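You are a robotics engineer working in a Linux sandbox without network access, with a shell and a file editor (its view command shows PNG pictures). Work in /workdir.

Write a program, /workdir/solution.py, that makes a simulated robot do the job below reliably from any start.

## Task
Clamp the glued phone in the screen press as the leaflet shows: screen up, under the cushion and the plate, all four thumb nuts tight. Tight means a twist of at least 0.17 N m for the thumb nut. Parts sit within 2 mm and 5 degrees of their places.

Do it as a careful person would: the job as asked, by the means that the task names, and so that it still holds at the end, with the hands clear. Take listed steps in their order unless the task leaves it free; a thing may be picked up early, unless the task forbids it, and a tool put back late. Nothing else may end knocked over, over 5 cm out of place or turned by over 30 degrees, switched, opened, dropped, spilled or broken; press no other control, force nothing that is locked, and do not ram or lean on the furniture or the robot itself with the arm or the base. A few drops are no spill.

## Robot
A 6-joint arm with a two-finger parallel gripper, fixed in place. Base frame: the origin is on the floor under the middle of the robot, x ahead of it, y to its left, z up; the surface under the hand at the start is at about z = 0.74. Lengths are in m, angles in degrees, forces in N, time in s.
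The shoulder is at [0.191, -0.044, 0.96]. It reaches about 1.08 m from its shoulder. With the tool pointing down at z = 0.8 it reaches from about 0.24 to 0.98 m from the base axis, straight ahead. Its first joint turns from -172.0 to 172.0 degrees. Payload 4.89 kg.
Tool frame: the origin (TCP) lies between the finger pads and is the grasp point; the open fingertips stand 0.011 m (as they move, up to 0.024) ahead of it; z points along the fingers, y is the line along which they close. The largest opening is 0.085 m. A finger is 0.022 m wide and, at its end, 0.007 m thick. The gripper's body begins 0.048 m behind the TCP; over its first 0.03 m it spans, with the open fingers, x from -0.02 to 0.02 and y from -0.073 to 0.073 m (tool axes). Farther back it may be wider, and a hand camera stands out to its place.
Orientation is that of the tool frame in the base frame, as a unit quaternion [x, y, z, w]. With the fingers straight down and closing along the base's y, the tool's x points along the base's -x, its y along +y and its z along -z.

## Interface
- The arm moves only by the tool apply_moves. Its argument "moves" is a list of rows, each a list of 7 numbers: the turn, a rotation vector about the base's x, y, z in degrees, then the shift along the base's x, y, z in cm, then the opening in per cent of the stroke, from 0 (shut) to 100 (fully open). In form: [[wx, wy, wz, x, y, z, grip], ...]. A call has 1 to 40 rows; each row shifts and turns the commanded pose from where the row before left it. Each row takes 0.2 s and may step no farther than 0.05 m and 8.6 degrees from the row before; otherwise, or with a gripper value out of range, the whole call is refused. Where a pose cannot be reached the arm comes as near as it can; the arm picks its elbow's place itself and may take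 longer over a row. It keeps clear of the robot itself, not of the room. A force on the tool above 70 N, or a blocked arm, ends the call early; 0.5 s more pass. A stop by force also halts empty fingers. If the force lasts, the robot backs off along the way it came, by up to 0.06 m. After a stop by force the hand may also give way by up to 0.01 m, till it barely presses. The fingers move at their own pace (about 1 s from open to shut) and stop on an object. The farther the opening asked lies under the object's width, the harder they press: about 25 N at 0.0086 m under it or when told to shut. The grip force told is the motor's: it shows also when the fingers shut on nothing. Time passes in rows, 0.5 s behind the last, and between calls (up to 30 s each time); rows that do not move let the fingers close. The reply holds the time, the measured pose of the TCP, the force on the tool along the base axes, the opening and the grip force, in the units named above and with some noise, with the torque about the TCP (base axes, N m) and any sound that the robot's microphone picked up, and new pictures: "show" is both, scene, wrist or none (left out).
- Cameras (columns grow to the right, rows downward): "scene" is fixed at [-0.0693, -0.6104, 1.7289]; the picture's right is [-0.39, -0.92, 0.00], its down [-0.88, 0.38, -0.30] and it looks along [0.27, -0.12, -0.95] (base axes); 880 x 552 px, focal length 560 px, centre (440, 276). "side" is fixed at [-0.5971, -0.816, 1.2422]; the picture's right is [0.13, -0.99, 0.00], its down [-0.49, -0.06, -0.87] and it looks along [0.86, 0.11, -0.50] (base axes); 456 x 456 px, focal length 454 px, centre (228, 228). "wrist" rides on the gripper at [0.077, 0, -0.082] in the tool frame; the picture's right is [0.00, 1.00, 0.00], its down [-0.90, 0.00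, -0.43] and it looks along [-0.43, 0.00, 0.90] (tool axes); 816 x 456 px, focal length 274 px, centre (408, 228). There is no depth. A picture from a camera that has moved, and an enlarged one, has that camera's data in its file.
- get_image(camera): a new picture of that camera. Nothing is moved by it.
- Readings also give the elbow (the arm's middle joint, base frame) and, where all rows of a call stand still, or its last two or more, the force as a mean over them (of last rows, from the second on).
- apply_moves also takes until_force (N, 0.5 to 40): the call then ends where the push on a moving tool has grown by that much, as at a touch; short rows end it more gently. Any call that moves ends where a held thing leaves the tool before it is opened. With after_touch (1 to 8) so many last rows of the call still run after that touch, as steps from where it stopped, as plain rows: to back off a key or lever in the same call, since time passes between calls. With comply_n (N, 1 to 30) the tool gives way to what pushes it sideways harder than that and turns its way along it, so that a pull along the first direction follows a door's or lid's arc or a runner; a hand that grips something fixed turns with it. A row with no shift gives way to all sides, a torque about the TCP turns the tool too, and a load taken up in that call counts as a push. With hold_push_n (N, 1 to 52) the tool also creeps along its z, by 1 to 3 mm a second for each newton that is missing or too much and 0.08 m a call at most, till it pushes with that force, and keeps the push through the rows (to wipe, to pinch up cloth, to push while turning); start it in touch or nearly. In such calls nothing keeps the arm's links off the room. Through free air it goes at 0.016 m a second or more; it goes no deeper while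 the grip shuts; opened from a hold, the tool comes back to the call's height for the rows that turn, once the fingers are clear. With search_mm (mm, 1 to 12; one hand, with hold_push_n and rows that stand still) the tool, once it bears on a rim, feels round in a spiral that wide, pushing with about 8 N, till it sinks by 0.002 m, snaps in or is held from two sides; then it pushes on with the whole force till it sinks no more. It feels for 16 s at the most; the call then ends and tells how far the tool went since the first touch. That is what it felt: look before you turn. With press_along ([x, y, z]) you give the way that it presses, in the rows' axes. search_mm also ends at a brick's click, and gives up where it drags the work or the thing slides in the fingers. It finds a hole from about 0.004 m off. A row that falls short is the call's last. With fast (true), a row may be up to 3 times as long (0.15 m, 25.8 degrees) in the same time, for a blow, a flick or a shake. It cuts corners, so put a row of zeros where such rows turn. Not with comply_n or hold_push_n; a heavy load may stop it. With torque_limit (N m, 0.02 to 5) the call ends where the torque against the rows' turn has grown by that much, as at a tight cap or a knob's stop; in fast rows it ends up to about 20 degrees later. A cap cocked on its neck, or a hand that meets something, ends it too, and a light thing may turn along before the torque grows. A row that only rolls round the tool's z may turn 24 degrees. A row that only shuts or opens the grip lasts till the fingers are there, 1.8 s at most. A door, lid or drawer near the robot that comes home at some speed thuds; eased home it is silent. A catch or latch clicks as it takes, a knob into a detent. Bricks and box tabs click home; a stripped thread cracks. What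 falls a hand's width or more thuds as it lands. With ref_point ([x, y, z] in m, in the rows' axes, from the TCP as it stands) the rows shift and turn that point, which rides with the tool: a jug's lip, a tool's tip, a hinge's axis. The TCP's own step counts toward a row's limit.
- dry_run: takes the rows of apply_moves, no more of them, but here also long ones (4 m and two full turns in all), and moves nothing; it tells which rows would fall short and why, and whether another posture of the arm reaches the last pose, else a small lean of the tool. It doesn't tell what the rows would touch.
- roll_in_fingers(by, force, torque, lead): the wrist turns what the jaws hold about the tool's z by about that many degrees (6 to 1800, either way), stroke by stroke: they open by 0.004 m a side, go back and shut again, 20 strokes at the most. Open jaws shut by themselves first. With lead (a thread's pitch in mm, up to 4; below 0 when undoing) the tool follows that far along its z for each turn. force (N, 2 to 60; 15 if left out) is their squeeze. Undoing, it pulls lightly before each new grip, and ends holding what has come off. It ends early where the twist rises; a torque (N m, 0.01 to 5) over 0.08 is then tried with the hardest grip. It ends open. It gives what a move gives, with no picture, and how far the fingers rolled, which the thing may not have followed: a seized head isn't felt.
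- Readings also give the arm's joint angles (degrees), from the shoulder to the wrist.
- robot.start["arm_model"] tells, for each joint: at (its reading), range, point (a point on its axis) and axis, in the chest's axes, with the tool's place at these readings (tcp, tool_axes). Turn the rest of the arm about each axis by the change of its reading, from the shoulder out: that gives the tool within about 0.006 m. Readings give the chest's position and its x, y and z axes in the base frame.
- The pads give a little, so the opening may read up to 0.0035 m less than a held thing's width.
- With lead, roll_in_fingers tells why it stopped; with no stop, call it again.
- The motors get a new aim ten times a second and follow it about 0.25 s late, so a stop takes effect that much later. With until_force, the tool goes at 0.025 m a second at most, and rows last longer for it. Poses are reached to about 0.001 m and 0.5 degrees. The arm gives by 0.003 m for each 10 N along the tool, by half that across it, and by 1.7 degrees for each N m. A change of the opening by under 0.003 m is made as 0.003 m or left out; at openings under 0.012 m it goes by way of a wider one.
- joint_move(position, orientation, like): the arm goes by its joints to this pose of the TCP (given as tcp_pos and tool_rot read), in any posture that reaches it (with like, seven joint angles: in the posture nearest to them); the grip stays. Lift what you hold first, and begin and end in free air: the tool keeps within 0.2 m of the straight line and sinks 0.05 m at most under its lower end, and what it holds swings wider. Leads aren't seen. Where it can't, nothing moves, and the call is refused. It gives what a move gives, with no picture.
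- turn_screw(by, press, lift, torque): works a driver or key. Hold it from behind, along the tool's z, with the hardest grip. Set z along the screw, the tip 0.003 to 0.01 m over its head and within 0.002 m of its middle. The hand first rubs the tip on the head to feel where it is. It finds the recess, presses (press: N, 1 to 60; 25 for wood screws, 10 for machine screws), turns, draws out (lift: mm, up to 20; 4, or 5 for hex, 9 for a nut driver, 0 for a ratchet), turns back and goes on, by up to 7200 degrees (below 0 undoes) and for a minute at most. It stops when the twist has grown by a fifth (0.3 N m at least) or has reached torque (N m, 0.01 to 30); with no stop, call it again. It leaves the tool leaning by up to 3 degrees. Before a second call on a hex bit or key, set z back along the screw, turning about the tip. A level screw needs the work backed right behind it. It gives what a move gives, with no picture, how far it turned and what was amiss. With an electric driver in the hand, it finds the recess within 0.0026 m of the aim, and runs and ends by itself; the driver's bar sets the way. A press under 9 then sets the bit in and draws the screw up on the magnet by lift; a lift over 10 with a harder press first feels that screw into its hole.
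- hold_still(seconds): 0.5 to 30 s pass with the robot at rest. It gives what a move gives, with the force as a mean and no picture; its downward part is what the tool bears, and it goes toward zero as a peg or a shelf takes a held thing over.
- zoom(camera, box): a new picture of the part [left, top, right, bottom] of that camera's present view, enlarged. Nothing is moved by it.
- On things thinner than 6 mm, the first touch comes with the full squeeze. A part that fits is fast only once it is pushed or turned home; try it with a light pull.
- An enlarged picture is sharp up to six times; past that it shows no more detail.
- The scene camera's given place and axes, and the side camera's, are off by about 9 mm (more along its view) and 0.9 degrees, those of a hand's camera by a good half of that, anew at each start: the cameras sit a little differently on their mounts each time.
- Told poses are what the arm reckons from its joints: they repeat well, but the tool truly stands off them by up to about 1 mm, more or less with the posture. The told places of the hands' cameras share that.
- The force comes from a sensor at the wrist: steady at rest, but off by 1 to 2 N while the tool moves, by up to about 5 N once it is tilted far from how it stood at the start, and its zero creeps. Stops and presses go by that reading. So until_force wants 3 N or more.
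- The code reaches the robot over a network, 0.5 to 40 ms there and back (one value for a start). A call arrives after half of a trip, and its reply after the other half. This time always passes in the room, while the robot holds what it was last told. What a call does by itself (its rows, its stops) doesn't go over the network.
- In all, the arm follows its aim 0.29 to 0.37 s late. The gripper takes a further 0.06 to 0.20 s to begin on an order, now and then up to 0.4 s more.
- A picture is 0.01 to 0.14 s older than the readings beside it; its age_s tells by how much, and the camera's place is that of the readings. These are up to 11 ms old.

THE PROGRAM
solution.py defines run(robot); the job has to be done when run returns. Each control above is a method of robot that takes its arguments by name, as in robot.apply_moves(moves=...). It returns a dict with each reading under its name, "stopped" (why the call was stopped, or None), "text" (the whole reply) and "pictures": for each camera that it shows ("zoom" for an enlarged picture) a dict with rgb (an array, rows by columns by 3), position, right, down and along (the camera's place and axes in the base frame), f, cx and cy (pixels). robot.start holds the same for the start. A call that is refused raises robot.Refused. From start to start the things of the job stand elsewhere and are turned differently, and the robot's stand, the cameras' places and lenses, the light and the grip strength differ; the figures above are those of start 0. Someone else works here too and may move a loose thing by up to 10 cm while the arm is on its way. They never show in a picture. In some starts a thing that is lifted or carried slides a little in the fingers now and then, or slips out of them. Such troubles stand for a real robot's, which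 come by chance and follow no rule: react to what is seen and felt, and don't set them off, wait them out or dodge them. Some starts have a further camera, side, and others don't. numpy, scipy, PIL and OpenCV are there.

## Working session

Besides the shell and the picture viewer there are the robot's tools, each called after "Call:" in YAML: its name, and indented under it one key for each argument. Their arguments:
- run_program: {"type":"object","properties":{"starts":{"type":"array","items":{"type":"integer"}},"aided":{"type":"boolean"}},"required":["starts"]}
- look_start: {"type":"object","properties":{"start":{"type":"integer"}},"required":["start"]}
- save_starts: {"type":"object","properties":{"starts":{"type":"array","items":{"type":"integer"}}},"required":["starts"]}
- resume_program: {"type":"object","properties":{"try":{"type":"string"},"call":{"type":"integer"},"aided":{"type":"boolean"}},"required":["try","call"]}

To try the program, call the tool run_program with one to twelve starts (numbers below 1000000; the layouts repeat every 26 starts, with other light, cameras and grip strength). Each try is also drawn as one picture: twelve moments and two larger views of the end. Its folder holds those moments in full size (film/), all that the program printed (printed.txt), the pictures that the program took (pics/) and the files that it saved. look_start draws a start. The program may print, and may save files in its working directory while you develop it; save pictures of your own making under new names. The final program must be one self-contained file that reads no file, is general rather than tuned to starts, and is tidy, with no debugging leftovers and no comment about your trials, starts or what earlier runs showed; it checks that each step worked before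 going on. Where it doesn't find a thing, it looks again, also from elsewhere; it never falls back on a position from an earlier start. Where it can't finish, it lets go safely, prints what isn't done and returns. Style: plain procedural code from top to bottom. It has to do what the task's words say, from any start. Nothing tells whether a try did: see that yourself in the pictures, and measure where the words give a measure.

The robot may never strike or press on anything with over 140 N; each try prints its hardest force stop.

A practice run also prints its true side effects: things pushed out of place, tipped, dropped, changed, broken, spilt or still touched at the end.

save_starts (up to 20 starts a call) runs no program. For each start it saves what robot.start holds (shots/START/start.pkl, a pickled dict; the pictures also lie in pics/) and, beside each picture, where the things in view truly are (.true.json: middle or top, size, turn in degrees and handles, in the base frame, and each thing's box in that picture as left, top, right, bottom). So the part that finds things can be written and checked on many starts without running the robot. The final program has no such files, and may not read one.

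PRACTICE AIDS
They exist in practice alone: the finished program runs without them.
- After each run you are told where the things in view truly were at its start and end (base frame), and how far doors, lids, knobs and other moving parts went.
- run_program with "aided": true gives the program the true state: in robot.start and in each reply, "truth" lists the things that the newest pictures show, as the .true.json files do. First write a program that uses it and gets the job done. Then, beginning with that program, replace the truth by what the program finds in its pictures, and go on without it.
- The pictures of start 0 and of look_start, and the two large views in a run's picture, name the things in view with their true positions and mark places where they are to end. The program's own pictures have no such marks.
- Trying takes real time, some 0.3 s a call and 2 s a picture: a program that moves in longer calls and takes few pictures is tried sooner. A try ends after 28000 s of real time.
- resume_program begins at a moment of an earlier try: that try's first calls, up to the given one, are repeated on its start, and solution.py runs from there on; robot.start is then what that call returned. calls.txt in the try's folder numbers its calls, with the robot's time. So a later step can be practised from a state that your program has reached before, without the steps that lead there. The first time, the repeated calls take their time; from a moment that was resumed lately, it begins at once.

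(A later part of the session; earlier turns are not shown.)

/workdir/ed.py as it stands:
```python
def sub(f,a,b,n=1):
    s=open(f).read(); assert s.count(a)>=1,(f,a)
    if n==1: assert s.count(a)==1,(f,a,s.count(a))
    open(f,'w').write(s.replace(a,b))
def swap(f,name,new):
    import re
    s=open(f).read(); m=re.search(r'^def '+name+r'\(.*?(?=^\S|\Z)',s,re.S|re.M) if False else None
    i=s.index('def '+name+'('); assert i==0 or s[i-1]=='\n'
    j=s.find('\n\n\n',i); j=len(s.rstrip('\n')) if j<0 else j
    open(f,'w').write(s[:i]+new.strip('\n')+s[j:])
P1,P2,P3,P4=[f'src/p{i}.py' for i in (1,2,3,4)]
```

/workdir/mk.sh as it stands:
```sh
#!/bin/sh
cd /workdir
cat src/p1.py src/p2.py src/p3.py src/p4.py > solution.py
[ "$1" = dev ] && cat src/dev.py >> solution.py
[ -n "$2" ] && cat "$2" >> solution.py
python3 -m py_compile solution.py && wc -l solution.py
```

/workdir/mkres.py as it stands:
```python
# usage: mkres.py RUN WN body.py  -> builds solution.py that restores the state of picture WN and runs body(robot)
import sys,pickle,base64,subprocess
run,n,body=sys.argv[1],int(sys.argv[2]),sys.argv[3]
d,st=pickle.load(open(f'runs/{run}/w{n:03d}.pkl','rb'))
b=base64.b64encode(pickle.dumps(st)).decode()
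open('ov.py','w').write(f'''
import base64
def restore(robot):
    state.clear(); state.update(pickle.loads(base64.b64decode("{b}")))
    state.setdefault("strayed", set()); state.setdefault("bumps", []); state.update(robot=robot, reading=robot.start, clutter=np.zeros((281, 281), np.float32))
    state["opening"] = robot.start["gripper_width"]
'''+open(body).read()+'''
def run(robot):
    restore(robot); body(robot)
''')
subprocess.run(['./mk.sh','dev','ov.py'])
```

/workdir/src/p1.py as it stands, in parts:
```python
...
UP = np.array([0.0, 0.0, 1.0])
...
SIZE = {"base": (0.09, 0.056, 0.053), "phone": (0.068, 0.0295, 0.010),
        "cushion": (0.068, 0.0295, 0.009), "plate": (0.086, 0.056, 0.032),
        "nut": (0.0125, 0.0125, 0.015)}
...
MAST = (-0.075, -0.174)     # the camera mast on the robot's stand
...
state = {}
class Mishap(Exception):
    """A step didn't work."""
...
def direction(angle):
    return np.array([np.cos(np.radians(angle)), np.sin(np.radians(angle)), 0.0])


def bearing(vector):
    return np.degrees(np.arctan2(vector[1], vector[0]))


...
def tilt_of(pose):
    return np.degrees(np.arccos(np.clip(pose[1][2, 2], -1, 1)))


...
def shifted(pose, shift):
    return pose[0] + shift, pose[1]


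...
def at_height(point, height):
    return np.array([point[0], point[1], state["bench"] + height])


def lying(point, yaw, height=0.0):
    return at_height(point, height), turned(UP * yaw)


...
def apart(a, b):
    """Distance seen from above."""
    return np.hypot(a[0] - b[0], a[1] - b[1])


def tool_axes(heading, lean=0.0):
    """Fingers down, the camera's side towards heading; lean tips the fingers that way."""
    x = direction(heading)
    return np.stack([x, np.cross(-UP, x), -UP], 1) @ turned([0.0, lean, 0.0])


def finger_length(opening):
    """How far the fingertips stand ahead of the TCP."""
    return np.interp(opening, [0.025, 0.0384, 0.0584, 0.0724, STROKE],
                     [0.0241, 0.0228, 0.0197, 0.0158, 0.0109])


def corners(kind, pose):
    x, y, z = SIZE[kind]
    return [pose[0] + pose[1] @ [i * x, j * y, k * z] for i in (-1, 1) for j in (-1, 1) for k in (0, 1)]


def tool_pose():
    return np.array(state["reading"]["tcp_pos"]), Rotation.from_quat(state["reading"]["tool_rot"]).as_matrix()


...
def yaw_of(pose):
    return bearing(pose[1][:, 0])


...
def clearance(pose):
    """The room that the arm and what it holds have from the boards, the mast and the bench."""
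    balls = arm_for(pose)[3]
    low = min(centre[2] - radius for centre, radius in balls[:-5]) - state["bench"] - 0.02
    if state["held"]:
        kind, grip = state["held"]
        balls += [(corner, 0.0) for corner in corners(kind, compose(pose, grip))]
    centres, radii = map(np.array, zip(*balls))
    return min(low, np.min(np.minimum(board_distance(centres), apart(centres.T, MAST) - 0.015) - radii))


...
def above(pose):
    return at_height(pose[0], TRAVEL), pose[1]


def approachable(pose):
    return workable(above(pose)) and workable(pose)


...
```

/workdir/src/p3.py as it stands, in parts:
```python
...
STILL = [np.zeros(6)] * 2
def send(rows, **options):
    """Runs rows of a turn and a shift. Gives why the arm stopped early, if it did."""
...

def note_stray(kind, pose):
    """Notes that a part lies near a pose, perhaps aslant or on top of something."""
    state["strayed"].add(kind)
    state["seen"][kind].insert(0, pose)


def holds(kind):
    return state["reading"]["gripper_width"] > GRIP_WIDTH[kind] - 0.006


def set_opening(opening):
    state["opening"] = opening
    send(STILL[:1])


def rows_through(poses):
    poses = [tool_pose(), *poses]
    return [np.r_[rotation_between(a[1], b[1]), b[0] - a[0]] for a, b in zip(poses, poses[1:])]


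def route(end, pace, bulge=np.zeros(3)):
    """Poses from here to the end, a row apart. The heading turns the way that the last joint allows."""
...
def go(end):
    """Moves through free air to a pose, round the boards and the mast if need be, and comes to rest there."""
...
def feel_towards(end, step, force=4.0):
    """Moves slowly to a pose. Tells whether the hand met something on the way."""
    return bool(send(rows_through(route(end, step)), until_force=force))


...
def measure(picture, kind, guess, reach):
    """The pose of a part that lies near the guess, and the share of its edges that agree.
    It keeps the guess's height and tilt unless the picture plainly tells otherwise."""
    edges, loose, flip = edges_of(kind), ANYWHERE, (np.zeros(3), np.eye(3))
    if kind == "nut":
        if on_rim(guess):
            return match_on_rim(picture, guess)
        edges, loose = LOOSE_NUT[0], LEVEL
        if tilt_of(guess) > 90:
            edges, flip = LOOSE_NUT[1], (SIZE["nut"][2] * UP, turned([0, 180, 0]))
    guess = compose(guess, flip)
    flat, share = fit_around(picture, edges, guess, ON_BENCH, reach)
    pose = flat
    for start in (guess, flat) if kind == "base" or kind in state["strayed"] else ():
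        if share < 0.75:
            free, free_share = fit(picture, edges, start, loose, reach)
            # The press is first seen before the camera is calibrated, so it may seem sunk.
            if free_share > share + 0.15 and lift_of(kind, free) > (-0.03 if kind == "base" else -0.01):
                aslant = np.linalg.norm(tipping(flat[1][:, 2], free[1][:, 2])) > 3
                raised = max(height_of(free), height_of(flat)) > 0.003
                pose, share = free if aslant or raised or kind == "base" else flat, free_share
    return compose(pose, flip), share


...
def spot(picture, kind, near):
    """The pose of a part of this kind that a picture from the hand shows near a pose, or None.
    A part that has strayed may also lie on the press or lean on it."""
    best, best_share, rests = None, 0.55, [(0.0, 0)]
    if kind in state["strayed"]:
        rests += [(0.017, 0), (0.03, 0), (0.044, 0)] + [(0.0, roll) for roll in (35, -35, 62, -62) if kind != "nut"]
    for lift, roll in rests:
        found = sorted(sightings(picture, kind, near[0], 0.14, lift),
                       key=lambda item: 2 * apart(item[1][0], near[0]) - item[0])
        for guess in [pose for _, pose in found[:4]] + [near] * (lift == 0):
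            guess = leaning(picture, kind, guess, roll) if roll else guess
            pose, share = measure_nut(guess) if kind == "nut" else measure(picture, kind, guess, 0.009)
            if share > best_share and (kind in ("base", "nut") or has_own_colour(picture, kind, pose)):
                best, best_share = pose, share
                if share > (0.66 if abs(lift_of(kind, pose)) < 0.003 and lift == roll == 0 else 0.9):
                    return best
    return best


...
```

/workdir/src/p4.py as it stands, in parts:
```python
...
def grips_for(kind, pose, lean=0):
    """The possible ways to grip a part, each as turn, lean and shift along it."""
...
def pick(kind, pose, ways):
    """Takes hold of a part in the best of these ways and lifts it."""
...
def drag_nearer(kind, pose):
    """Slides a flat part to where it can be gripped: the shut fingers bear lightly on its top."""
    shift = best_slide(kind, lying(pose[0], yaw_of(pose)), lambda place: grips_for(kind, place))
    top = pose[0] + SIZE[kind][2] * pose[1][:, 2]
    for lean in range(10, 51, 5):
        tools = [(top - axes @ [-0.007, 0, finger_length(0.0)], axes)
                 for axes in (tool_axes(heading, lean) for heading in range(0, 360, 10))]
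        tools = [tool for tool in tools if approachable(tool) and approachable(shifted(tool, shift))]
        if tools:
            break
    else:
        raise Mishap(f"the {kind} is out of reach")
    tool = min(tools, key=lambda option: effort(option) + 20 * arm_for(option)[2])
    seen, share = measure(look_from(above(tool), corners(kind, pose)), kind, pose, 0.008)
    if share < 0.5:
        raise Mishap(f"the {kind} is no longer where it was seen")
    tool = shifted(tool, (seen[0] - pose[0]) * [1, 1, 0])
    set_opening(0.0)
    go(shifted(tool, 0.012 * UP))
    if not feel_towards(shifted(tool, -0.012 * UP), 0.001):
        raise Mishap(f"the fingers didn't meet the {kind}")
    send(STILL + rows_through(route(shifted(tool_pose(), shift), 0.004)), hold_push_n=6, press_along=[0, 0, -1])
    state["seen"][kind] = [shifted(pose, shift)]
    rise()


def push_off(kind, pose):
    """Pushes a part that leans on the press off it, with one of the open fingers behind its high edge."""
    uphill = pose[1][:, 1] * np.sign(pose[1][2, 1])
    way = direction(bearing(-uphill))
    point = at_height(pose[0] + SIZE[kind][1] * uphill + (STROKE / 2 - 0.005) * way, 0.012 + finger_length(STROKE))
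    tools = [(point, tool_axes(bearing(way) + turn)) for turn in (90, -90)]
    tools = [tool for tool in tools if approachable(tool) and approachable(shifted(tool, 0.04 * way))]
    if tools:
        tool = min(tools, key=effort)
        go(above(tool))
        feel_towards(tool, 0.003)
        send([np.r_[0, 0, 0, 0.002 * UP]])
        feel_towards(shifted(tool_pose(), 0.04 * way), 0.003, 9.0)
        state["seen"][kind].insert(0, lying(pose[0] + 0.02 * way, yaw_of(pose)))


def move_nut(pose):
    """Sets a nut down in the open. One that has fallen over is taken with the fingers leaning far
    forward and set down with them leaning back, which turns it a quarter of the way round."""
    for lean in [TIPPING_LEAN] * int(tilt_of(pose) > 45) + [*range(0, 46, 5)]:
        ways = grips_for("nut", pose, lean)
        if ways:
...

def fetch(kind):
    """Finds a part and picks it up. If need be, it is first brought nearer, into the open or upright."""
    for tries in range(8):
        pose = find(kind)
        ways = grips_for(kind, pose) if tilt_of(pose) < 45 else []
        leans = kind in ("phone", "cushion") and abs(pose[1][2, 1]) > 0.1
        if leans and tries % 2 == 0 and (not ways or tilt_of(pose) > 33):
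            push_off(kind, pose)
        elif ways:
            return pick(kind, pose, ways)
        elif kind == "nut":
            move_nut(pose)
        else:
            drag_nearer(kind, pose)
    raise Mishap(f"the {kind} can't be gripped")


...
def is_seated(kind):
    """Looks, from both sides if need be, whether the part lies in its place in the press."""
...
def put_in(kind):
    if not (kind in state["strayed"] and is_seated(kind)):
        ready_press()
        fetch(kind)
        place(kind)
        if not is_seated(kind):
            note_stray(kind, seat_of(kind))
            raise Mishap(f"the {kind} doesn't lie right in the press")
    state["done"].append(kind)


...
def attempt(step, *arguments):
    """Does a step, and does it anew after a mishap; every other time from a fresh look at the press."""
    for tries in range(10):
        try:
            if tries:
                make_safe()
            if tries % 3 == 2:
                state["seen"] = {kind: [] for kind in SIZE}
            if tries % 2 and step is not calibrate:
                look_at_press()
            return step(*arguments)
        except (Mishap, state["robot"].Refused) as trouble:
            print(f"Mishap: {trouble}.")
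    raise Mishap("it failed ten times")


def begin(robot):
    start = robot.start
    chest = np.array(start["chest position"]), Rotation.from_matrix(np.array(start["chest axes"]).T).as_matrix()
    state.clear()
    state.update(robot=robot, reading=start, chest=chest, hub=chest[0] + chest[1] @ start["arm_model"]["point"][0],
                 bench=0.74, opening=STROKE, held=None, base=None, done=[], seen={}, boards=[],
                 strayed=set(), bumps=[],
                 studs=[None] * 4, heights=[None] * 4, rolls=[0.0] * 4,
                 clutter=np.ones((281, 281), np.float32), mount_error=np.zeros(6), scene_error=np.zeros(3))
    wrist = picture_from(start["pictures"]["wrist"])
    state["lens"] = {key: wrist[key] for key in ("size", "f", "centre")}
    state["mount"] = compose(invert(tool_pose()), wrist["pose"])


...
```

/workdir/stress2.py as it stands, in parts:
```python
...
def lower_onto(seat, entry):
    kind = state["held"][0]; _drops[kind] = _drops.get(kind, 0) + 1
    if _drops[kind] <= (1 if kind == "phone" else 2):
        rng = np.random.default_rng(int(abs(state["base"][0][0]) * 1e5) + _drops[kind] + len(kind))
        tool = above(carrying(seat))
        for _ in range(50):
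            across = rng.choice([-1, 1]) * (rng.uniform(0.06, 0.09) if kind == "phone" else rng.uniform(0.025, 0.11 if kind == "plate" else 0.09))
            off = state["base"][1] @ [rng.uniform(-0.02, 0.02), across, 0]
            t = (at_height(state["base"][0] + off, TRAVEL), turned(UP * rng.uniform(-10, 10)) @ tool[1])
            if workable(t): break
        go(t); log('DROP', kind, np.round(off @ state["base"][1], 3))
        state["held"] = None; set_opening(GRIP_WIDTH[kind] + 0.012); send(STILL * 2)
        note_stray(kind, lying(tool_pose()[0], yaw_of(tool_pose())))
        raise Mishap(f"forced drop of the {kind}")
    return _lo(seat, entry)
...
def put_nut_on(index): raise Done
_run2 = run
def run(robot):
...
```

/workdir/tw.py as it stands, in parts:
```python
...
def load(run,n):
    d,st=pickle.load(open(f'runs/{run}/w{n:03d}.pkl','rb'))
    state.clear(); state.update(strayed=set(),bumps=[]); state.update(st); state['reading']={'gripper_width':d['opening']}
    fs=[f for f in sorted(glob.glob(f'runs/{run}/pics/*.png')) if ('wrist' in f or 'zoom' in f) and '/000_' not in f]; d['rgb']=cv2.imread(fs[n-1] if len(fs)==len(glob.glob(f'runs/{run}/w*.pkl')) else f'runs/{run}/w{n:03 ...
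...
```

```bash
cd /workdir && python3 - <<'E'
exec(open('ed.py').read())
sub(P1,'apart(centres.T, MAST) - 0.015)','apart(centres.T, MAST) - 0.007)')
swap(P3,'note_stray','''
def note_stray(kind, pose):
    """Notes that a part lies near a pose, perhaps aslant or on top of something."""
    state["strays"][kind].insert(0, pose)
    state["seen"][kind].insert(0, pose)


def strayed(kind, pose):
    return any(apart(pose[0], stray[0]) < 0.18 for stray in state["strays"][kind])
''')
sub(P3,'''if kind == "base" or kind in state["strayed"] else ()''','''if kind == "base" or strayed(kind, guess) else ()''')
sub(P3,'''    if kind in state["strayed"]:
        rests''','''    if strayed(kind, near):
        rests''')
sub(P4,'''    if not (kind in state["strayed"] and is_seated(kind)):''','''    if not (strayed(kind, state["base"]) and is_seated(kind)):''')
sub(P4,'''                state["seen"] = {kind: [] for kind in SIZE}''','''                state["seen"] = {kind: state["strays"][kind][:1] for kind in SIZE}''')
sub(P4,'''                 strayed=set(), bumps=[],
                 studs''','''                 strays={kind: [] for kind in SIZE}, bumps=[],
                 studs''')
swap(P4,'push_off','''
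def push_off(kind, pose):
    """Pushes a part that leans on the press off it, with the shut fingers behind its high edge.
    Tells whether they could get there."""
    way = direction(bearing(pose[1][:, 2]))
    tip = at_height(pose[0] + (min((corner - pose[0]) @ way for corner in corners(kind, pose)) - 0.014) * way, 0.006)
    for lean in (0, 10, 20):
        tools = [(tip - finger_length(0.0) * axes[:, 2], axes)
                 for axes in (tool_axes(bearing(way), lean), tool_axes(bearing(-way), -lean))]
        tools = [tool for tool in tools if approachable(tool) and approachable(shifted(tool, 0.05 * way))]
        if tools:
            tool = min(tools, key=effort)
            go(above(tool))
            set_opening(0.0)
            feel_towards(tool, 0.003)
            send([np.r_[0, 0, 0, 0.002 * UP]])
            feel_towards(shifted(tool_pose(), 0.05 * way), 0.003, 9.0)
            note_stray(kind, lying(pose[0] + 0.025 * way, yaw_of(pose)))
            return True
    return False
''')
swap(P4,'fetch','''
def fetch(kind):
    """Finds a part and picks it up. If need be, it is first brought nearer, into the open or upright."""
    for tries in range(8):
        pose = find(kind)
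        ways = grips_for(kind, pose) if tilt_of(pose) < (45 if tries or kind == "nut" else 33) else []
        if ways:
            return pick(kind, pose, ways)
        if kind == "nut":
            move_nut(pose)
        elif tilt_of(pose) < 5 or tries % 3 == 2 or not push_off(kind, pose):
            drag_nearer(kind, pose)
    raise Mishap(f"the {kind} can't be gripped")
''')
sub(P4,'''    send(STILL + rows_through(route(shifted(tool_pose(), shift), 0.004)), hold_push_n=6, press_along=[0, 0, -1])
''','''    rows = STILL + rows_through(route(shifted(tool_pose(), shift), 0.004))
    send(rows, hold_push_n=6, press_along=[0, 0, -1], until_force=25)
''')
sub('mkres.py','state.setdefault("strayed", set());','state.setdefault("strays", {k: [] for k in SIZE});')
s=open('stress2.py').read()
s=s.replace('''_run2 = run''','''_find0 = find
def find(kind):
    if state["reading"]["time_s"] > 900: print("too long"); raise Done
    return _find0(kind)
_run2 = run''')
open('stress2.py','w').write(s)
E
grep -n strayed src/*.py; cat > b32.py <<'E'
def body(robot):
    state["strays"]["plate"].append(state["base"])
    state["seen"]["plate"] = [lying((0.6193,-0.5237), 9.3)]
    attempt(put_in, "plate"); print("in", state["reading"]["time_s"])
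E
grep -n -E "^ *[0-9]+ " runs/025_start7/calls.txt | head -3; head -5 runs/025_start7/calls.txt | cut -c1-200
```

```text
src/p3.py:29:def strayed(kind, pose):
src/p3.py:140:    for start in (guess, flat) if kind == "base" or strayed(kind, guess) else ():
src/p3.py:172:    A part that has strayed may also lie on the press or lean on it."""
src/p3.py:174:    if strayed(kind, near):
src/p4.py:334:    if not (strayed(kind, state["base"]) and is_seated(kind)):
1:1 0.1 s get_image
2:2 13.9 s joint_move
3:3 16.1 s joint_move
1 0.1 s get_image
2 13.9 s joint_move
3 16.1 s joint_move
4 17.6 s joint_move
5 20.5 s apply_moves
```

```bash
cd /workdir && ./mk.sh dev stress2.py
```

```text
1696 solution.py
```

Call:
run_program:
  starts: [1,21,24,7,0,44,49,30,34,36,41,48]

```text
start 1: the program ran to its end; ended at 509 s after 241 calls; force stops 0; side effects: none; picture: runs/027_start1/film.png
truly, at the start (base frame, m): press base middle [0.111, -0.688, 0.767], turned 65.0 degrees; glued phone middle [-0.06, -0.835, 0.745], turned -102.0 degrees; press cushion middle [0.095, -0.94, 0.744], turned -154.0 degrees; press plate middle [0.221, -0.475, 0.756], turned 173.0 degrees; thumb nut middle [0.181, -0.821, 0.747], turned 16.0 degrees; thumb nut middle [0.341, -0.713, 0.747], turned -130.0 degrees; thumb nut middle [0.27, -0.819, 0.747], turned 62.0 degrees; thumb nut middle [0.312, -0.852, 0.747], turned 48.0 degrees
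truly, at the end (base frame, m): press base middle [0.111, -0.688, 0.767], turned 65.0 degrees; glued phone middle [0.111, -0.687, 0.762], turned -115.0 degrees; press cushion middle [0.111, -0.688, 0.771], turned -115.0 degrees; press plate middle [0.112, -0.688, 0.792], turned -115.0 degrees; thumb nut middle [0.182, -0.825, 0.747], turned 11.0 degrees; thumb nut middle [0.341, -0.713, 0.747], turned -130.0 degrees; thumb nut middle [0.27, -0.819, 0.747], turned 62.0 degrees; thumb nut middle [0.312, -0.852, 0.747], turned 48.0 degrees; leaflet middle [0.361, -1.043, 0.873], turned -139.0 degrees; new keypad middle [0.451, -0.437, 0.757], turned -135.0 degrees; small parts mat middle [0.481, -0.466, 0.746], turned -135.0 degrees
Mishap: forced drop of the phone.
Mishap: forced drop of the cushion.
Mishap: forced drop of the cushion.
Mishap: forced drop of the plate.
Mishap: forced drop of the plate.
plate in 509.5

start 21: the program ran to its end; ended at 474 s after 225 calls; force stops 0; side effects: none; picture: runs/027_start21/film.png
truly, at the start (base frame, m): press base middle [0.573, -0.744, 0.767], turned 52.0 degrees; glued phone middle [0.793, -0.592, 0.745], turned -101.0 degrees; press cushion middle [0.527, -0.503, 0.744], turned -31.0 degrees; press plate middle [0.759, -0.325, 0.756], turned -168.0 degrees; thumb nut middle [0.607, -0.395, 0.747], turned 157.0 degrees; thumb nut middle [0.834, -0.152, 0.747], turned 54.0 degrees; thumb nut middle [0.864, -0.2, 0.747], turned 85.0 degrees; thumb nut middle [0.696, -0.17, 0.747], turned 157.0 degrees; new keypad middle [0.678, -0.04, 0.757], turned -90.0 degrees; small parts mat middle [0.72, -0.04, 0.746], turned -90.0 degrees; new screen middle [0.762, -0.04, 0.756], turned -90.0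 degrees; worn keypad middle [0.694, 0.12, 0.77], turned -90.0 degrees; front shell middle [0.72, 0.12, 0.77], turned -90.0 degrees; cracked screen middle [0.746, 0.12, 0.769], turned -90.0 degrees
truly, at the end (base frame, m): press base middle [0.598, -0.618, 0.767], turned 39.0 degrees; glued phone middle [0.598, -0.618, 0.762], turned -141.0 degrees; press cushion middle [0.599, -0.618, 0.771], turned 39.0 degrees; press plate middle [0.599, -0.618, 0.792], turned -141.0 degrees; thumb nut middle [0.607, -0.395, 0.747], turned 157.0 degrees; thumb nut middle [0.834, -0.152, 0.747], turned 54.0 degrees; thumb nut middle [0.864, -0.2, 0.747], turned 85.0 degrees; thumb nut middle [0.696, -0.17, 0.747], turned 157.0 degrees; leaflet middle [1.009, -0.529, 0.873], turned -93.0 degrees
Mishap: forced drop of the phone.
Mishap: forced drop of the cushion.
Mishap: forced drop of the cushion.
Mishap: forced drop of the plate.
Mishap: forced drop of the plate.
plate in 473.9

start 24: the program ran to its end; ended at 848 s after 375 calls; force stops 0; side effects: none; picture: runs/027_start24/film.png
truly, at the start (base frame, m): press base middle [0.138, -0.774, 0.767], turned -135.0 degrees; glued phone middle [-0.044, -0.744, 0.745], turned -120.0 degrees; press cushion middle [0.02, -0.878, 0.744], turned -38.0 degrees; press plate middle [0.253, -0.543, 0.756], turned -71.0 degrees; thumb nut middle [0.23, -0.851, 0.747], turned 0.0 degrees; thumb nut middle [0.484, -0.648, 0.747], turned 57.0 degrees; thumb nut middle [0.363, -0.672, 0.747], turned 72.0 degrees; thumb nut middle [0.081, -0.685, 0.747], turned 125.0 degrees; new keypad middle [0.451, -0.437, 0.757], turned -135.0 degrees; small parts mat middle [0.481, -0.467, 0.746], turned -135.0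 degrees; new screen middle [0.511, -0.496, 0.756], turned -135.0 degrees; worn keypad middle [0.576, -0.335, 0.77], turned -135.0 degrees
truly, at the end (base frame, m): press base middle [0.138, -0.775, 0.767], turned -135.0 degrees; glued phone middle [0.138, -0.775, 0.762], turned -135.0 degrees; press cushion middle [0.139, -0.775, 0.771], turned 45.0 degrees; press plate middle [0.138, -0.774, 0.792], turned -135.0 degrees; thumb nut middle [0.26, -0.892, 0.747], turned -12.0 degrees; thumb nut middle [0.484, -0.648, 0.747], turned 57.0 degrees; thumb nut middle [0.363, -0.672, 0.747], turned 72.0 degrees; thumb nut middle [0.088, -0.696, 0.747], turned 117.0 degrees; leaflet middle [0.37, -1.011, 0.873], turned -125.0 degrees
Mishap: forced drop of the phone.
Mishap: forced drop of the cushion.
Mishap: the cushion can't be found.
Mishap: the cushion can't be found.
Mishap: the cushion can't be found.
Mishap: the cushion can't be found.
Mishap: the cushion can't be found.
Mishap: forced drop of the cushion.
Mishap: forced drop of the plate.
Mishap: forced drop of the plate.
plate in 847.7

start 7: the program ran to its end; ended at 376 s after 197 calls; force stops 0; side effects: none; picture: runs/027_start7/film.png
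truly, at the start (base frame, m): press base middle [0.611, -0.456, 0.767], turned -171.0 degrees; glued phone middle [0.429, -0.667, 0.745], turned -2.0 degrees; press cushion middle [0.666, -0.624, 0.744], turned -93.0 degrees; press plate middle [0.593, -0.231, 0.756], turned 31.0 degrees; thumb nut middle [0.846, -0.172, 0.747], turned 178.0 degrees; thumb nut middle [0.763, -0.395, 0.747], turned 168.0 degrees; thumb nut middle [0.731, -0.145, 0.747], turned -63.0 degrees; thumb nut middle [0.44, -0.446, 0.747], turned 57.0 degrees; worn keypad middle [0.594, 0.12, 0.77], turned -90.0 degrees; front shell middle [0.62, 0.12, 0.77], turned -90.0 degrees; cracked screen middle [0.646, 0.12, 0.769], turned -90.0 degrees; scrap tray middle [0.625, 0.32, 0.752], turned -90.0 degrees; new keypad middle [0.578, -0.04, 0.757], turned -90.0 degrees; new screen middle [0.662, -0.04, 0.756], turned -90.0 degrees; small parts mat middle [0.62, -0.04, 0.746], turned -90.0 degrees; leaflet middle [0.934, 0.12, 0.873], turned -90.0 degrees
truly, at the end (base frame, m): press base middle [0.611, -0.456, 0.767], turned -171.0 degrees; glued phone middle [0.611, -0.456, 0.762], turned 10.0 degrees; press cushion middle [0.612, -0.457, 0.771], turned -170.0 degrees; press plate middle [0.612, -0.457, 0.792], turned 9.0 degrees; thumb nut middle [0.846, -0.172, 0.747], turned 178.0 degrees; thumb nut middle [0.763, -0.395, 0.747], turned 168.0 degrees; thumb nut middle [0.731, -0.145, 0.747], turned -63.0 degrees; thumb nut middle [0.44, -0.446, 0.747], turned 57.0 degrees; leaflet middle [0.919, -0.485, 0.873], turned -84.0 degrees; new keypad middle [0.578, -0.04, 0.757], turned -90.0 degrees; small parts mat middle [0.62, -0.04, 0.746], turned -90.0 degrees; new screen middle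 [0.662, -0.04, 0.756], turned -90.0 degrees
Mishap: forced drop of the phone.
Mishap: forced drop of the cushion.
Mishap: forced drop of the cushion.
Mishap: forced drop of the plate.
Mishap: forced drop of the plate.
plate in 376.1

start 0: the program ran to its end; ended at 552 s after 272 calls; force stops 0; side effects: none; picture: runs/027_start0/film.png
truly, at the start (base frame, m): press base middle [0.237, -0.769, 0.767], turned 128.0 degrees; glued phone middle [-0.11, -0.728, 0.745], turned -29.0 degrees; press cushion middle [0.06, -0.854, 0.744], turned 14.0 degrees; press plate middle [0.345, -0.649, 0.756], turned 150.0 degrees; thumb nut middle [0.514, -0.644, 0.747], turned -112.0 degrees; thumb nut middle [0.378, -0.523, 0.747], turned -102.0 degrees; thumb nut middle [0.195, -0.878, 0.747], turned 98.0 degrees; thumb nut middle [0.07, -0.646, 0.747], turned 103.0 degrees
truly, at the end (base frame, m): press base middle [0.237, -0.769, 0.767], turned 128.0 degrees; glued phone middle [0.237, -0.77, 0.762], turned -53.0 degrees; press cushion middle [0.237, -0.77, 0.771], turned -53.0 degrees; press plate middle [0.236, -0.77, 0.792], turned 127.0 degrees; thumb nut middle [0.514, -0.644, 0.747], turned -112.0 degrees; thumb nut middle [0.378, -0.523, 0.747], turned -102.0 degrees; thumb nut middle [0.133, -0.999, 0.747], turned -7.0 degrees; thumb nut middle [0.07, -0.646, 0.747], turned 103.0 degrees; leaflet middle [0.349, -1.002, 0.873], turned -135.0 degrees; new screen middle [0.511, -0.496, 0.756], turned -135.0 degrees; small parts mat middle [0.481, -0.467, 0.746], turned -135.0 degrees; new keypad middle [0.451, -0.437, 0.757], turned -135.0 degrees
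Mishap: the phone slipped out of the fingers.
Mishap: forced drop of the phone.
Mishap: forced drop of the cushion.
Mishap: the fingers met something beside the cushion.
Mishap: the fingers met something beside the cushion.
Mishap: the fingers met something beside the cushion.
Mishap: forced drop of the cushion.
Mishap: forced drop of the plate.
Mishap: forced drop of the plate.
Mishap: the plate slipped out of the fingers.
plate in 552.4

start 44: the program ran to its end; ended at 510 s after 242 calls; force stops 0; side effects: none; picture: runs/027_start44/film.png
truly, at the start (base frame, m): press base middle [0.487, 0.494, 0.767], turned -108.0 degrees; glued phone middle [0.536, 0.744, 0.745], turned -160.0 degrees; press cushion middle [0.787, 0.701, 0.744], turned 120.0 degrees; press plate middle [0.286, 0.557, 0.756], turned 174.0 degrees; thumb nut middle [0.175, 0.712, 0.747], turned -176.0 degrees; thumb nut middle [0.29, 0.751, 0.747], turned -111.0 degrees; thumb nut middle [0.373, 0.749, 0.747], turned -119.0 degrees; thumb nut middle [0.663, 0.667, 0.747], turned -35.0 degrees; new keypad middle [0.04, 0.578, 0.757], turned 0.0 degrees; small parts mat middle [0.04, 0.62, 0.746], turned 0.0 degrees
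truly, at the end (base frame, m): press base middle [0.485, 0.495, 0.767], turned -108.0 degrees; glued phone middle [0.486, 0.495, 0.762], turned 72.0 degrees; press cushion middle [0.485, 0.495, 0.771], turned 72.0 degrees; press plate middle [0.486, 0.495, 0.792], turned -108.0 degrees; thumb nut middle [0.175, 0.712, 0.747], turned -176.0 degrees; thumb nut middle [0.29, 0.751, 0.747], turned -111.0 degrees; thumb nut middle [0.373, 0.749, 0.747], turned -119.0 degrees; thumb nut middle [0.663, 0.667, 0.747], turned -35.0 degrees; leaflet middle [0.407, 0.935, 0.873], turned 3.0 degrees
Mishap: forced drop of the phone.
Mishap: forced drop of the cushion.
Mishap: forced drop of the cushion.
Mishap: the cushion slipped out of the fingers.
Mishap: forced drop of the plate.
Mishap: forced drop of the plate.
plate in 509.8

start 49: the program ran to its end; ended at 463 s after 214 calls; force stops 0; side effects: none; picture: runs/027_start49/film.png
truly, at the start (base frame, m): press base middle [0.58, -0.42, 0.767], turned 41.0 degrees; glued phone middle [0.509, -0.646, 0.745], turned -96.0 degrees; press cushion middle [0.744, -0.714, 0.744], turned 142.0 degrees; press plate middle [0.468, -0.165, 0.756], turned -126.0 degrees; thumb nut middle [0.73, -0.24, 0.747], turned 42.0 degrees; thumb nut middle [0.684, -0.597, 0.747], turned 17.0 degrees; thumb nut middle [0.71, -0.179, 0.747], turned 179.0 degrees; thumb nut middle [0.79, -0.137, 0.747], turned 150.0 degrees
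truly, at the end (base frame, m): press base middle [0.58, -0.42, 0.767], turned 41.0 degrees; glued phone middle [0.58, -0.42, 0.762], turned -139.0 degrees; press cushion middle [0.58, -0.421, 0.771], turned -139.0 degrees; press plate middle [0.579, -0.42, 0.792], turned -138.0 degrees; thumb nut middle [0.73, -0.24, 0.747], turned 42.0 degrees; thumb nut middle [0.684, -0.597, 0.747], turned 17.0 degrees; thumb nut middle [0.71, -0.179, 0.747], turned 179.0 degrees; thumb nut middle [0.79, -0.137, 0.747], turned 150.0 degrees; leaflet middle [0.908, -0.394, 0.873], turned -84.0 degrees; new keypad middle [0.578, 0.01, 0.757], turned -90.0 degrees; small parts mat middle [0.62, 0.01, 0.746], turned -90.0 degrees; new screen middle [0.662, 0.01, 0.756], turned -90.0 degrees
Mishap: forced drop of the phone.
Mishap: forced drop of the cushion.
Mishap: forced drop of the cushion.
Mishap: forced drop of the plate.
Mishap: forced drop of the plate.
plate in 462.9

start 30: the program ran to its end; ended at 328 s after 181 calls; force stops 0; side effects: none; picture: runs/027_start30/film.png
truly, at the start (base frame, m): press base middle [0.683, 0.057, 0.767], turned -142.0 degrees; glued phone middle [0.83, 0.263, 0.745], turned -105.0 degrees; press cushion middle [1.004, -0.04, 0.744], turned 175.0 degrees; press plate middle [0.59, 0.271, 0.756], turned -149.0 degrees; thumb nut middle [0.717, 0.562, 0.747], turned 152.0 degrees; thumb nut middle [0.884, 0.127, 0.747], turned 96.0 degrees; thumb nut middle [0.709, 0.391, 0.747], turned 174.0 degrees; thumb nut middle [0.919, 0.026, 0.747], turned -132.0 degrees
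truly, at the end (base frame, m): press base middle [0.683, 0.057, 0.767], turned -142.0 degrees; glued phone middle [0.683, 0.057, 0.762], turned -142.0 degrees; press cushion middle [0.683, 0.058, 0.771], turned -142.0 degrees; press plate middle [0.683, 0.057, 0.792], turned -142.0 degrees; thumb nut middle [0.717, 0.562, 0.747], turned 152.0 degrees; thumb nut middle [0.884, 0.127, 0.747], turned 96.0 degrees; thumb nut middle [0.709, 0.391, 0.747], turned 174.0 degrees; thumb nut middle [0.919, 0.026, 0.747], turned -132.0 degrees
Mishap: forced drop of the phone.
Mishap: forced drop of the cushion.
Mishap: forced drop of the cushion.
Mishap: forced drop of the plate.
Mishap: forced drop of the plate.
plate in 327.8

start 34: the program ran to its end; ended at 414 s after 206 calls; force stops 0; side effects: none; picture: runs/027_start34/film.png
truly, at the start (base frame, m): press base middle [0.346, -0.739, 0.767], turned -58.0 degrees; glued phone middle [-0.08, -0.809, 0.745], turned 11.0 degrees; press cushion middle [0.097, -0.867, 0.744], turned -59.0 degrees; press plate middle [0.114, -0.648, 0.756], turned -173.0 degrees; thumb nut middle [0.218, -0.767, 0.747], turned -126.0 degrees; thumb nut middle [0.447, -0.601, 0.747], turned 131.0 degrees; thumb nut middle [0.274, -0.89, 0.747], turned 144.0 degrees; thumb nut middle [0.189, -0.854, 0.747], turned 43.0 degrees
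truly, at the end (base frame, m): press base middle [0.346, -0.737, 0.767], turned -59.0 degrees; glued phone middle [0.346, -0.737, 0.762], turned -59.0 degrees; press cushion middle [0.346, -0.738, 0.771], turned -59.0 degrees; press plate middle [0.346, -0.738, 0.792], turned 121.0 degrees; thumb nut middle [0.174, -0.79, 0.747], turned -135.0 degrees; thumb nut middle [0.447, -0.601, 0.747], turned 131.0 degrees; thumb nut middle [0.274, -0.89, 0.747], turned 144.0 degrees; thumb nut middle [0.189, -0.854, 0.747], turned 43.0 degrees; leaflet middle [0.388, -1.027, 0.873], turned -137.0 degrees; new screen middle [0.511, -0.496, 0.756], turned -135.0 degrees; small parts mat middle [0.481, -0.466, 0.746], turned -135.0 degrees; new keypad middle [0.451, -0.437, 0.757], turned -135.0 degrees
Mishap: forced drop of the phone.
Mishap: forced drop of the cushion.
Mishap: forced drop of the cushion.
Mishap: forced drop of the plate.
Mishap: forced drop of the plate.
plate in 413.8

start 36: the program ran to its end; ended at 506 s after 239 calls; force stops 1, the hardest at 70 N; side effects: none; picture: runs/027_start36/film.png
truly, at the start (base frame, m): press base middle [0.818, -0.01, 0.767], turned -4.0 degrees; glued phone middle [0.539, -0.056, 0.745], turned -38.0 degrees; press cushion middle [0.876, -0.241, 0.744], turned 18.0 degrees; press plate middle [1.064, -0.018, 0.756], turned 19.0 degrees; thumb nut middle [0.792, -0.141, 0.747], turned -123.0 degrees; thumb nut middle [1.041, -0.178, 0.747], turned 170.0 degrees; thumb nut middle [0.87, -0.115, 0.747], turned -74.0 degrees; thumb nut middle [0.69, -0.075, 0.747], turned 101.0 degrees
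truly, at the end (base frame, m): press base middle [0.818, -0.01, 0.767], turned -4.0 degrees; glued phone middle [0.818, -0.01, 0.762], turned 176.0 degrees; press cushion middle [0.817, -0.01, 0.771], turned -4.0 degrees; press plate middle [0.817, -0.011, 0.792], turned 176.0 degrees; thumb nut middle [0.79, -0.15, 0.747], turned -125.0 degrees; thumb nut middle [1.05, -0.232, 0.747], turned -158.0 degrees; thumb nut middle [0.872, -0.122, 0.747], turned -81.0 degrees; thumb nut middle [0.69, -0.075, 0.747], turned 101.0 degrees; leaflet middle [0.859, -0.444, 0.873], turned 175.0 degrees
Mishap: forced drop of the phone.
Mishap: the cushion slipped out of the fingers.
Mishap: forced drop of the cushion.
Mishap: forced drop of the cushion.
Mishap: forced drop of the plate.
Mishap: forced drop of the plate.
Mishap: the arm was stopped: stopped in row 18: the force on the tool passed its limit at 70 N (the readings are from after the stop); the commanded pose is now the measured one.
plate in 506.2

start 41: the program ran to its end; ended at 486 s after 251 calls; force stops 0; side effects: none; picture: runs/027_start41/film.png
truly, at the start (base frame, m): press base middle [0.468, 0.39, 0.767], turned -178.0 degrees; glued phone middle [0.593, 0.224, 0.745], turned 145.0 degrees; press cushion middle [0.746, 0.252, 0.744], turned -102.0 degrees; press plate middle [0.62, 0.557, 0.756], turned -93.0 degrees; thumb nut middle [0.716, 0.524, 0.747], turned 26.0 degrees; thumb nut middle [0.778, 0.636, 0.747], turned -144.0 degrees; thumb nut middle [0.732, 0.462, 0.747], turned 28.0 degrees; thumb nut middle [0.63, 0.407, 0.747], turned -131.0 degrees
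truly, at the end (base frame, m): press base middle [0.468, 0.39, 0.767], turned -178.0 degrees; glued phone middle [0.468, 0.391, 0.762], turned -178.0 degrees; press cushion middle [0.468, 0.39, 0.771], turned -178.0 degrees; press plate middle [0.468, 0.391, 0.792], turned 2.0 degrees; thumb nut middle [0.716, 0.524, 0.747], turned 26.0 degrees; thumb nut middle [0.778, 0.636, 0.747], turned -144.0 degrees; thumb nut middle [0.732, 0.462, 0.747], turned 28.0 degrees; thumb nut middle [0.63, 0.407, 0.747], turned -131.0 degrees
Mishap: forced drop of the phone.
Mishap: the phone slipped out of the fingers.
Mishap: the cushion slipped out of the fingers.
Mishap: the cushion slipped out of the fingers.
Mishap: forced drop of the cushion.
Mishap: the cushion slipped out of the fingers.
Mishap: the cushion slipped out of the fingers.
Mishap: forced drop of the plate.
Mishap: forced drop of the plate.
plate in 486.3

start 48: the program ran to its end; ended at 473 s after 234 calls; force stops 0; side effects: none; picture: runs/027_start48/film.png
truly, at the start (base frame, m): press base middle [0.624, -0.424, 0.767], turned 174.0 degrees; glued phone middle [0.605, -0.569, 0.745], turned 176.0 degrees; press cushion middle [0.709, -0.712, 0.744], turned 126.0 degrees; press plate middle [0.443, -0.217, 0.756], turned -5.0 degrees; thumb nut middle [0.783, -0.146, 0.747], turned -86.0 degrees; thumb nut middle [0.757, -0.529, 0.747], turned -136.0 degrees; thumb nut middle [0.692, -0.166, 0.747], turned 61.0 degrees; thumb nut middle [0.477, -0.332, 0.747], turned -105.0 degrees
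truly, at the end (base frame, m): press base middle [0.622, -0.424, 0.767], turned 173.0 degrees; glued phone middle [0.621, -0.424, 0.762], turned 173.0 degrees; press cushion middle [0.622, -0.424, 0.771], turned 173.0 degrees; press plate middle [0.622, -0.424, 0.792], turned -7.0 degrees; thumb nut middle [0.783, -0.146, 0.747], turned -86.0 degrees; thumb nut middle [0.757, -0.529, 0.747], turned -136.0 degrees; thumb nut middle [0.692, -0.166, 0.747], turned 61.0 degrees; thumb nut middle [0.477, -0.332, 0.747], turned -105.0 degrees; leaflet middle [0.948, -0.489, 0.873], turned -88.0 degrees; new screen middle [0.662, 0.01, 0.756], turned -90.0 degrees; new keypad middle [0.578, 0.01, 0.757], turned -90.0 degrees; small parts mat middle [0.62, 0.01, 0.746], turned -90.0 degrees
Mishap: forced drop of the phone.
Mishap: forced drop of the cushion.
Mishap: forced drop of the cushion.
Mishap: forced drop of the plate.
Mishap: forced drop of the plate.
Mishap: the plate slipped out of the fingers.
plate in 473.1
```

```bash
cd /workdir; grep -v -E "^ *[0-9.]* *(fit|sightings)" runs/027_start24/log.txt | grep -A4000 "DROP cushion" | grep -v -E "is_seated|<- False|ready_press|<- \(" | cut -c1-190 | head -50; echo; grep -v -E "^ *[0-9.]* *(fit|sightings)" runs/027_start36/log.txt | grep -B22 -A12 "passed its limit" | cut -c1-200 | head -60
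```

```text
  139.4      DROP cushion [0.018 0.086 0.   ]
  142.0      !! place Mishap('forced drop of the cushion')
  142.0    !! put_in Mishap('forced drop of the cushion')
  142.0  make_safe
  143.0  look_at_press
  144.5    go (0.1369,-0.7736,0.8449 y44.7 t0.0) miss [-0.3  0.1  0.3] 0.62 1.5s j7 41 cl 0.098
  144.5  put_in cushion
  146.2      go (0.1366,-0.7735,0.8449 y44.8 t0.0) miss [-0.1  0.1  0.3] 0.34 1.7s j7 41 cl 0.098
  152.6      go (0.1367,-0.7734,0.8449 y-135.2 t0.0) miss [-0.1 -0.2  0.1] 0.66 6.4s j7 -139 cl 0.098
  152.6    find cushion
  154.6      go (0.0900,-0.6991,0.8449 y-130.5 t0.0) miss [-0.2  0.2  0.1] 0.3 2.0s j7 -148 cl 0.048
  154.6      spot pic22 cushion (0.0900,-0.6991,0.7399 y49.5 t0.0) -> (0.0889,-0.6987,0.7517 y44.2 t25.7)
  154.6    push_off cushion (0.0889,-0.6987,0.7517 y44.2 t25.7)
  159.7      go (0.0602,-0.6680,0.8449 y133.0 t0.0) miss [-0.3 -0.1  0.1] 0.26 5.1s j7 -54 cl 0.027
  167.3      send 25 {'until_force': 4.0} (0.0598,-0.6687,0.7703 y133.0 t0.3) F [-0.6, 0.1, 0.3] w 0.0 
  171.2      send 17 {'until_force': 9.0} (0.0794,-0.6906,0.7725 y133.0 t0.3) F [-1.0, -0.2, -0.3] w 0.0 stopped in row 13: the force on the tool changed by as much as was ask
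  171.2    <- True
  171.2    find cushion
  175.9      go (0.1060,-0.7170,0.8449 y-135.8 t0.0) miss [ 0.6 -0.7  0.4] 0.18 3.5s j7 -141 cl 0.061
  175.9      spot pic23 cushion (0.1060,-0.7170,0.7399 y44.2 t0.0) -> None
  190.2      go (0.0889,-0.6987,0.8449 y44.2 t0.0) miss [-0.7 -0.6  0.6] 0.32 14.3s j7 37 cl 0.048
  190.2      spot pic24 cushion (0.0889,-0.6987,0.7517 y44.2 t25.7) -> None
  190.2      swing_to -56.66
  190.2        withdraw
  202.2          go (0.0882,-0.6993,0.9399 y44.4 t0.0) miss [-0.1 -0.3  0.1] 0.17 12.0s j7 37 cl 0.034
  208.0      swing_to -146.7
  221.9      go (0.3517,-0.8261,0.9399 y100.7 t0.0) miss [-1.2 -0.3 -0.6] 0.26 7.5s j7 -0 cl 0.087
  225.9      go (0.2135,-0.6359,0.9399 y91.8 t0.0) miss [0.7 0.1 0.3] 0.39 4.0s j7 -0 cl 0.064
  229.7      go (0.0340,-0.6542,0.9399 y75.9 t0.0) miss [-0.4 -0.8 -0.3] 0.56 3.8s j7 0 cl 0.013
  233.5      go (0.0163,-0.8789,0.9399 y78.4 t0.0) miss [0.7 0.4 0.3] 0.47 3.8s j7 -0 cl 0.129
  237.5      go (0.2050,-0.8666,0.9399 y90.7 t0.0) miss [-0.4 -0.2 -0.7] 0.35 4.0s j7 0 cl 0.166
  237.5      !! find Mishap("the cushion can't be found")
  237.5    !! put_in Mishap("the cushion can't be found")
  237.5  make_safe
  239.9  put_in cushion
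  242.2      go (0.1368,-0.7736,0.8449 y44.8 t0.0) miss [0.1 0.4 0.3] 0.26 2.3s j7 41 cl 0.098
  248.2      go (0.1373,-0.7739,0.8449 y-135.4 t0.0) miss [-0.3  0.5  0.2] 0.38 6.0s j7 -139 cl 0.099
  248.2    find cushion
  250.3      go (0.1060,-0.7170,0.8449 y-135.8 t0.0) miss [ 0.3 -0.3  0.5] 0.41 2.1s j7 -142 cl 0.061
  250.3      spot pic32 cushion (0.1060,-0.7170,0.7399 y44.2 t0.0) -> None
  250.3      swing_to -56.66
  250.3        withdraw
  264.6          go (0.1063,-0.7173,0.9399 y-135.5 t0.0) miss [-0.9 -0.1  0.2] 0.53 14.3s j7 -141 cl 0.045
  271.6      swing_to -146.7
  283.8      go (0.3517,-0.8261,0.9399 y100.7 t0.0) miss [ 0.3  0.7 -0.7] 0.38 6.6s j7 0 cl 0.087
  287.9      go (0.2135,-0.6359,0.9399 y91.8 t0.0) miss [-0.2  0.5 -0. ] 0.3 4.1s j7 -0 cl 0.064
  291.8      go (0.0340,-0.6542,0.9399 y75.9 t0.0) miss [ 0.  -0.2  0.3] 0.2 3.9s j7 -0 cl 0.013
  295.6      go (0.1140,-0.7264,0.8449 y45.0 t0.0) miss [-0.3 -0.2 -0.1] 0.4 3.8s j7 39 cl 0.068
  295.6      spot pic36 cushion (0.1140,-0.7264,0.7399 y45.0 t0.0) -> None
  305.8      go (0.0163,-0.8789,0.9399 y78.4 t0.0) miss [-0.3 -0.4  0.2] 0.22 10.2s j7 -0 cl 0.129

  346.0      go (0.7937,-0.1100,0.8453 y170.4 t22.7) miss [ 0.8 -0.2 -0.5] 0.33 22.0s j7 -17 cl 0.141
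  347.3      go (0.7937,-0.1100,0.8453 y170.4 t22.7) miss [-0.2  0.5  0.6] 0.39 1.3s j7 -18 cl 0.141
  351.5      send 17 {'until_force': 4.0} (0.7933,-0.1115,0.8123 y170.6 t22.5) F [0.7, -0.1, 0.4] w 0.0403 
  354.3    place plate
  356.4      go (0.8038,-0.1700,0.8453 y175.2 t0.0) miss [ 0.5 -0.1  0.1] 0.42 2.1s j7 -18 cl 0.145
  356.4      held (-0.0001,-0.0003,0.0381 y0.3 t0.2) w 0.0178
  359.9      go (0.8232,0.0719,0.8453 y165.8 t0.2) miss [-0.5 -0.2  0.2] 0.1 3.5s j7 10 cl 0.145
  359.9      DROP plate [-0.001  0.083  0.   ]
  362.8      !! place Mishap('forced drop of the plate')
  362.8    !! put_in Mishap('forced drop of the plate')
  362.8  make_safe
  363.9  put_in plate
  363.9    is_seated plate
  365.4      go (0.8174,-0.0106,0.8453 y175.2 t0.0) miss [ 0.3 -0.4  0.2] 0.31 1.5s j7 -6 cl 0.145
  367.4      go (0.8174,-0.0106,0.8453 y175.2 t0.0) miss [0.2 0.6 0.3] 0.47 2.0s j7 -7 cl 0.145
  367.4    <- False
  367.4    ready_press
  367.4    find plate
  369.7      go (0.8226,0.0717,0.8453 y165.8 t0.0) miss [-0.3 -0.1 -1. ] 0.16 2.3s j7 10 cl 0.145
  369.7      spot pic51 plate (0.8226,0.0717,0.7403 y165.8 t0.0) -> None
  394.5      go (0.9283,-0.0878,0.9586 y90.0 t0.0) miss [-0.1  0.4  0.1] 0.16 24.8s j7 75 cl 0.258
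  394.5      spot pic52 plate (1.2589,-0.1672,0.7403 y150.0 t0.0) -> None
  401.1      send 20 {} (0.3984,-0.5057,0.8629 y13.3 t0.6) F [1.3, 5.0, 2.6] w 0.0843 stopped in row 18: the force on the tool passed its limit at 70 N (the
  401.1      !! find Mishap('the arm was stopped: stopped in row 18: the force on the tool passed its limit at 70 N (the readings are from after the stop); the commanded pose is now the measured one')
  401.1    !! put_in Mishap('the arm was stopped: stopped in row 18: the force on the tool passed its limit at 70 N (the readings are from after the stop); the commanded pose is now the measured one')
  401.1  make_safe
  403.3  look_at_press
  410.1    go (0.8174,-0.0106,0.8453 y175.2 t0.0) miss [-0.7 -0.3  0.8] 0.06 6.8s j7 -6 cl 0.145
  410.1  put_in plate
  410.1    is_seated plate
  412.0      go (0.8170,-0.0109,0.8453 y175.3 t0.0) miss [ 0.5 -0.   0.2] 0.07 1.9s j7 -6 cl 0.145
  413.9      go (0.8170,-0.0109,0.8453 y175.3 t0.0) miss [-0.5 -0.1  0.1] 0.07 1.9s j7 -6 cl 0.145
  413.9    <- False
  413.9    ready_press
  413.9    find plate
  419.2      go (0.8299,0.0818,0.8453 y170.0 t0.0) miss [ 0.7 -0.3 -0.8] 0.24 5.3s j7 6 cl 0.145
  419.2      spot pic56 plate (0.8299,0.0818,0.7403 y170.0 t0.0) -> (0.8274,0.0743,0.7649 y175.2 t36.0)
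```

```bash
cd /workdir && python3 - <<'E'
import json,glob,cv2,numpy as np
names={}
for s in range(26):
    f=glob.glob(f'shots/{s}/**/*scene*.true.json',recursive=True)[0]
    for th in json.load(open(f))['things']:
        names.setdefault(th['name'],[]).append((s,round(th['foot_top_z'][1]-0.74,3)))
for k,v in names.items(): print(k,len(v),sorted(set(h for _,h in v)), [s for s,_ in v] if len(v)<8 else '')
E
ls runs/027_start36/pics | head -5; ls runs/027_start36/film | head -20
```

```text
press base 26 [0.053] 
glued phone 26 [0.01] 
press cushion 26 [0.009] 
press plate 26 [0.032] 
thumb nut 104 [0.015] 
new keypad 6 [0.022] [2, 7, 16, 18, 21, 24]
small parts mat 6 [0.013] [2, 7, 16, 18, 21, 24]
new screen 6 [0.018] [2, 7, 16, 18, 21, 24]
worn keypad 5 [0.035] [7, 16, 18, 21, 24]
front shell 4 [0.034] [7, 16, 18, 21]
cracked screen 3 [0.031] [7, 16, 21]
scrap tray 1 [0.024] [7]
leaflet 1 [0.265] [7]
frame glue carton 1 [0.08] [10]
000_scene.json
000_scene.png
000_side.json
000_side.png
000_wrist.json
00_0s.png
01_29s.png
02_54s.png
03_81s.png
04_107s.png
05_134s.png
06_178s.png
07_223s.png
08_255s.png
09_346s.png
10_415s.png
11_506s.png
```

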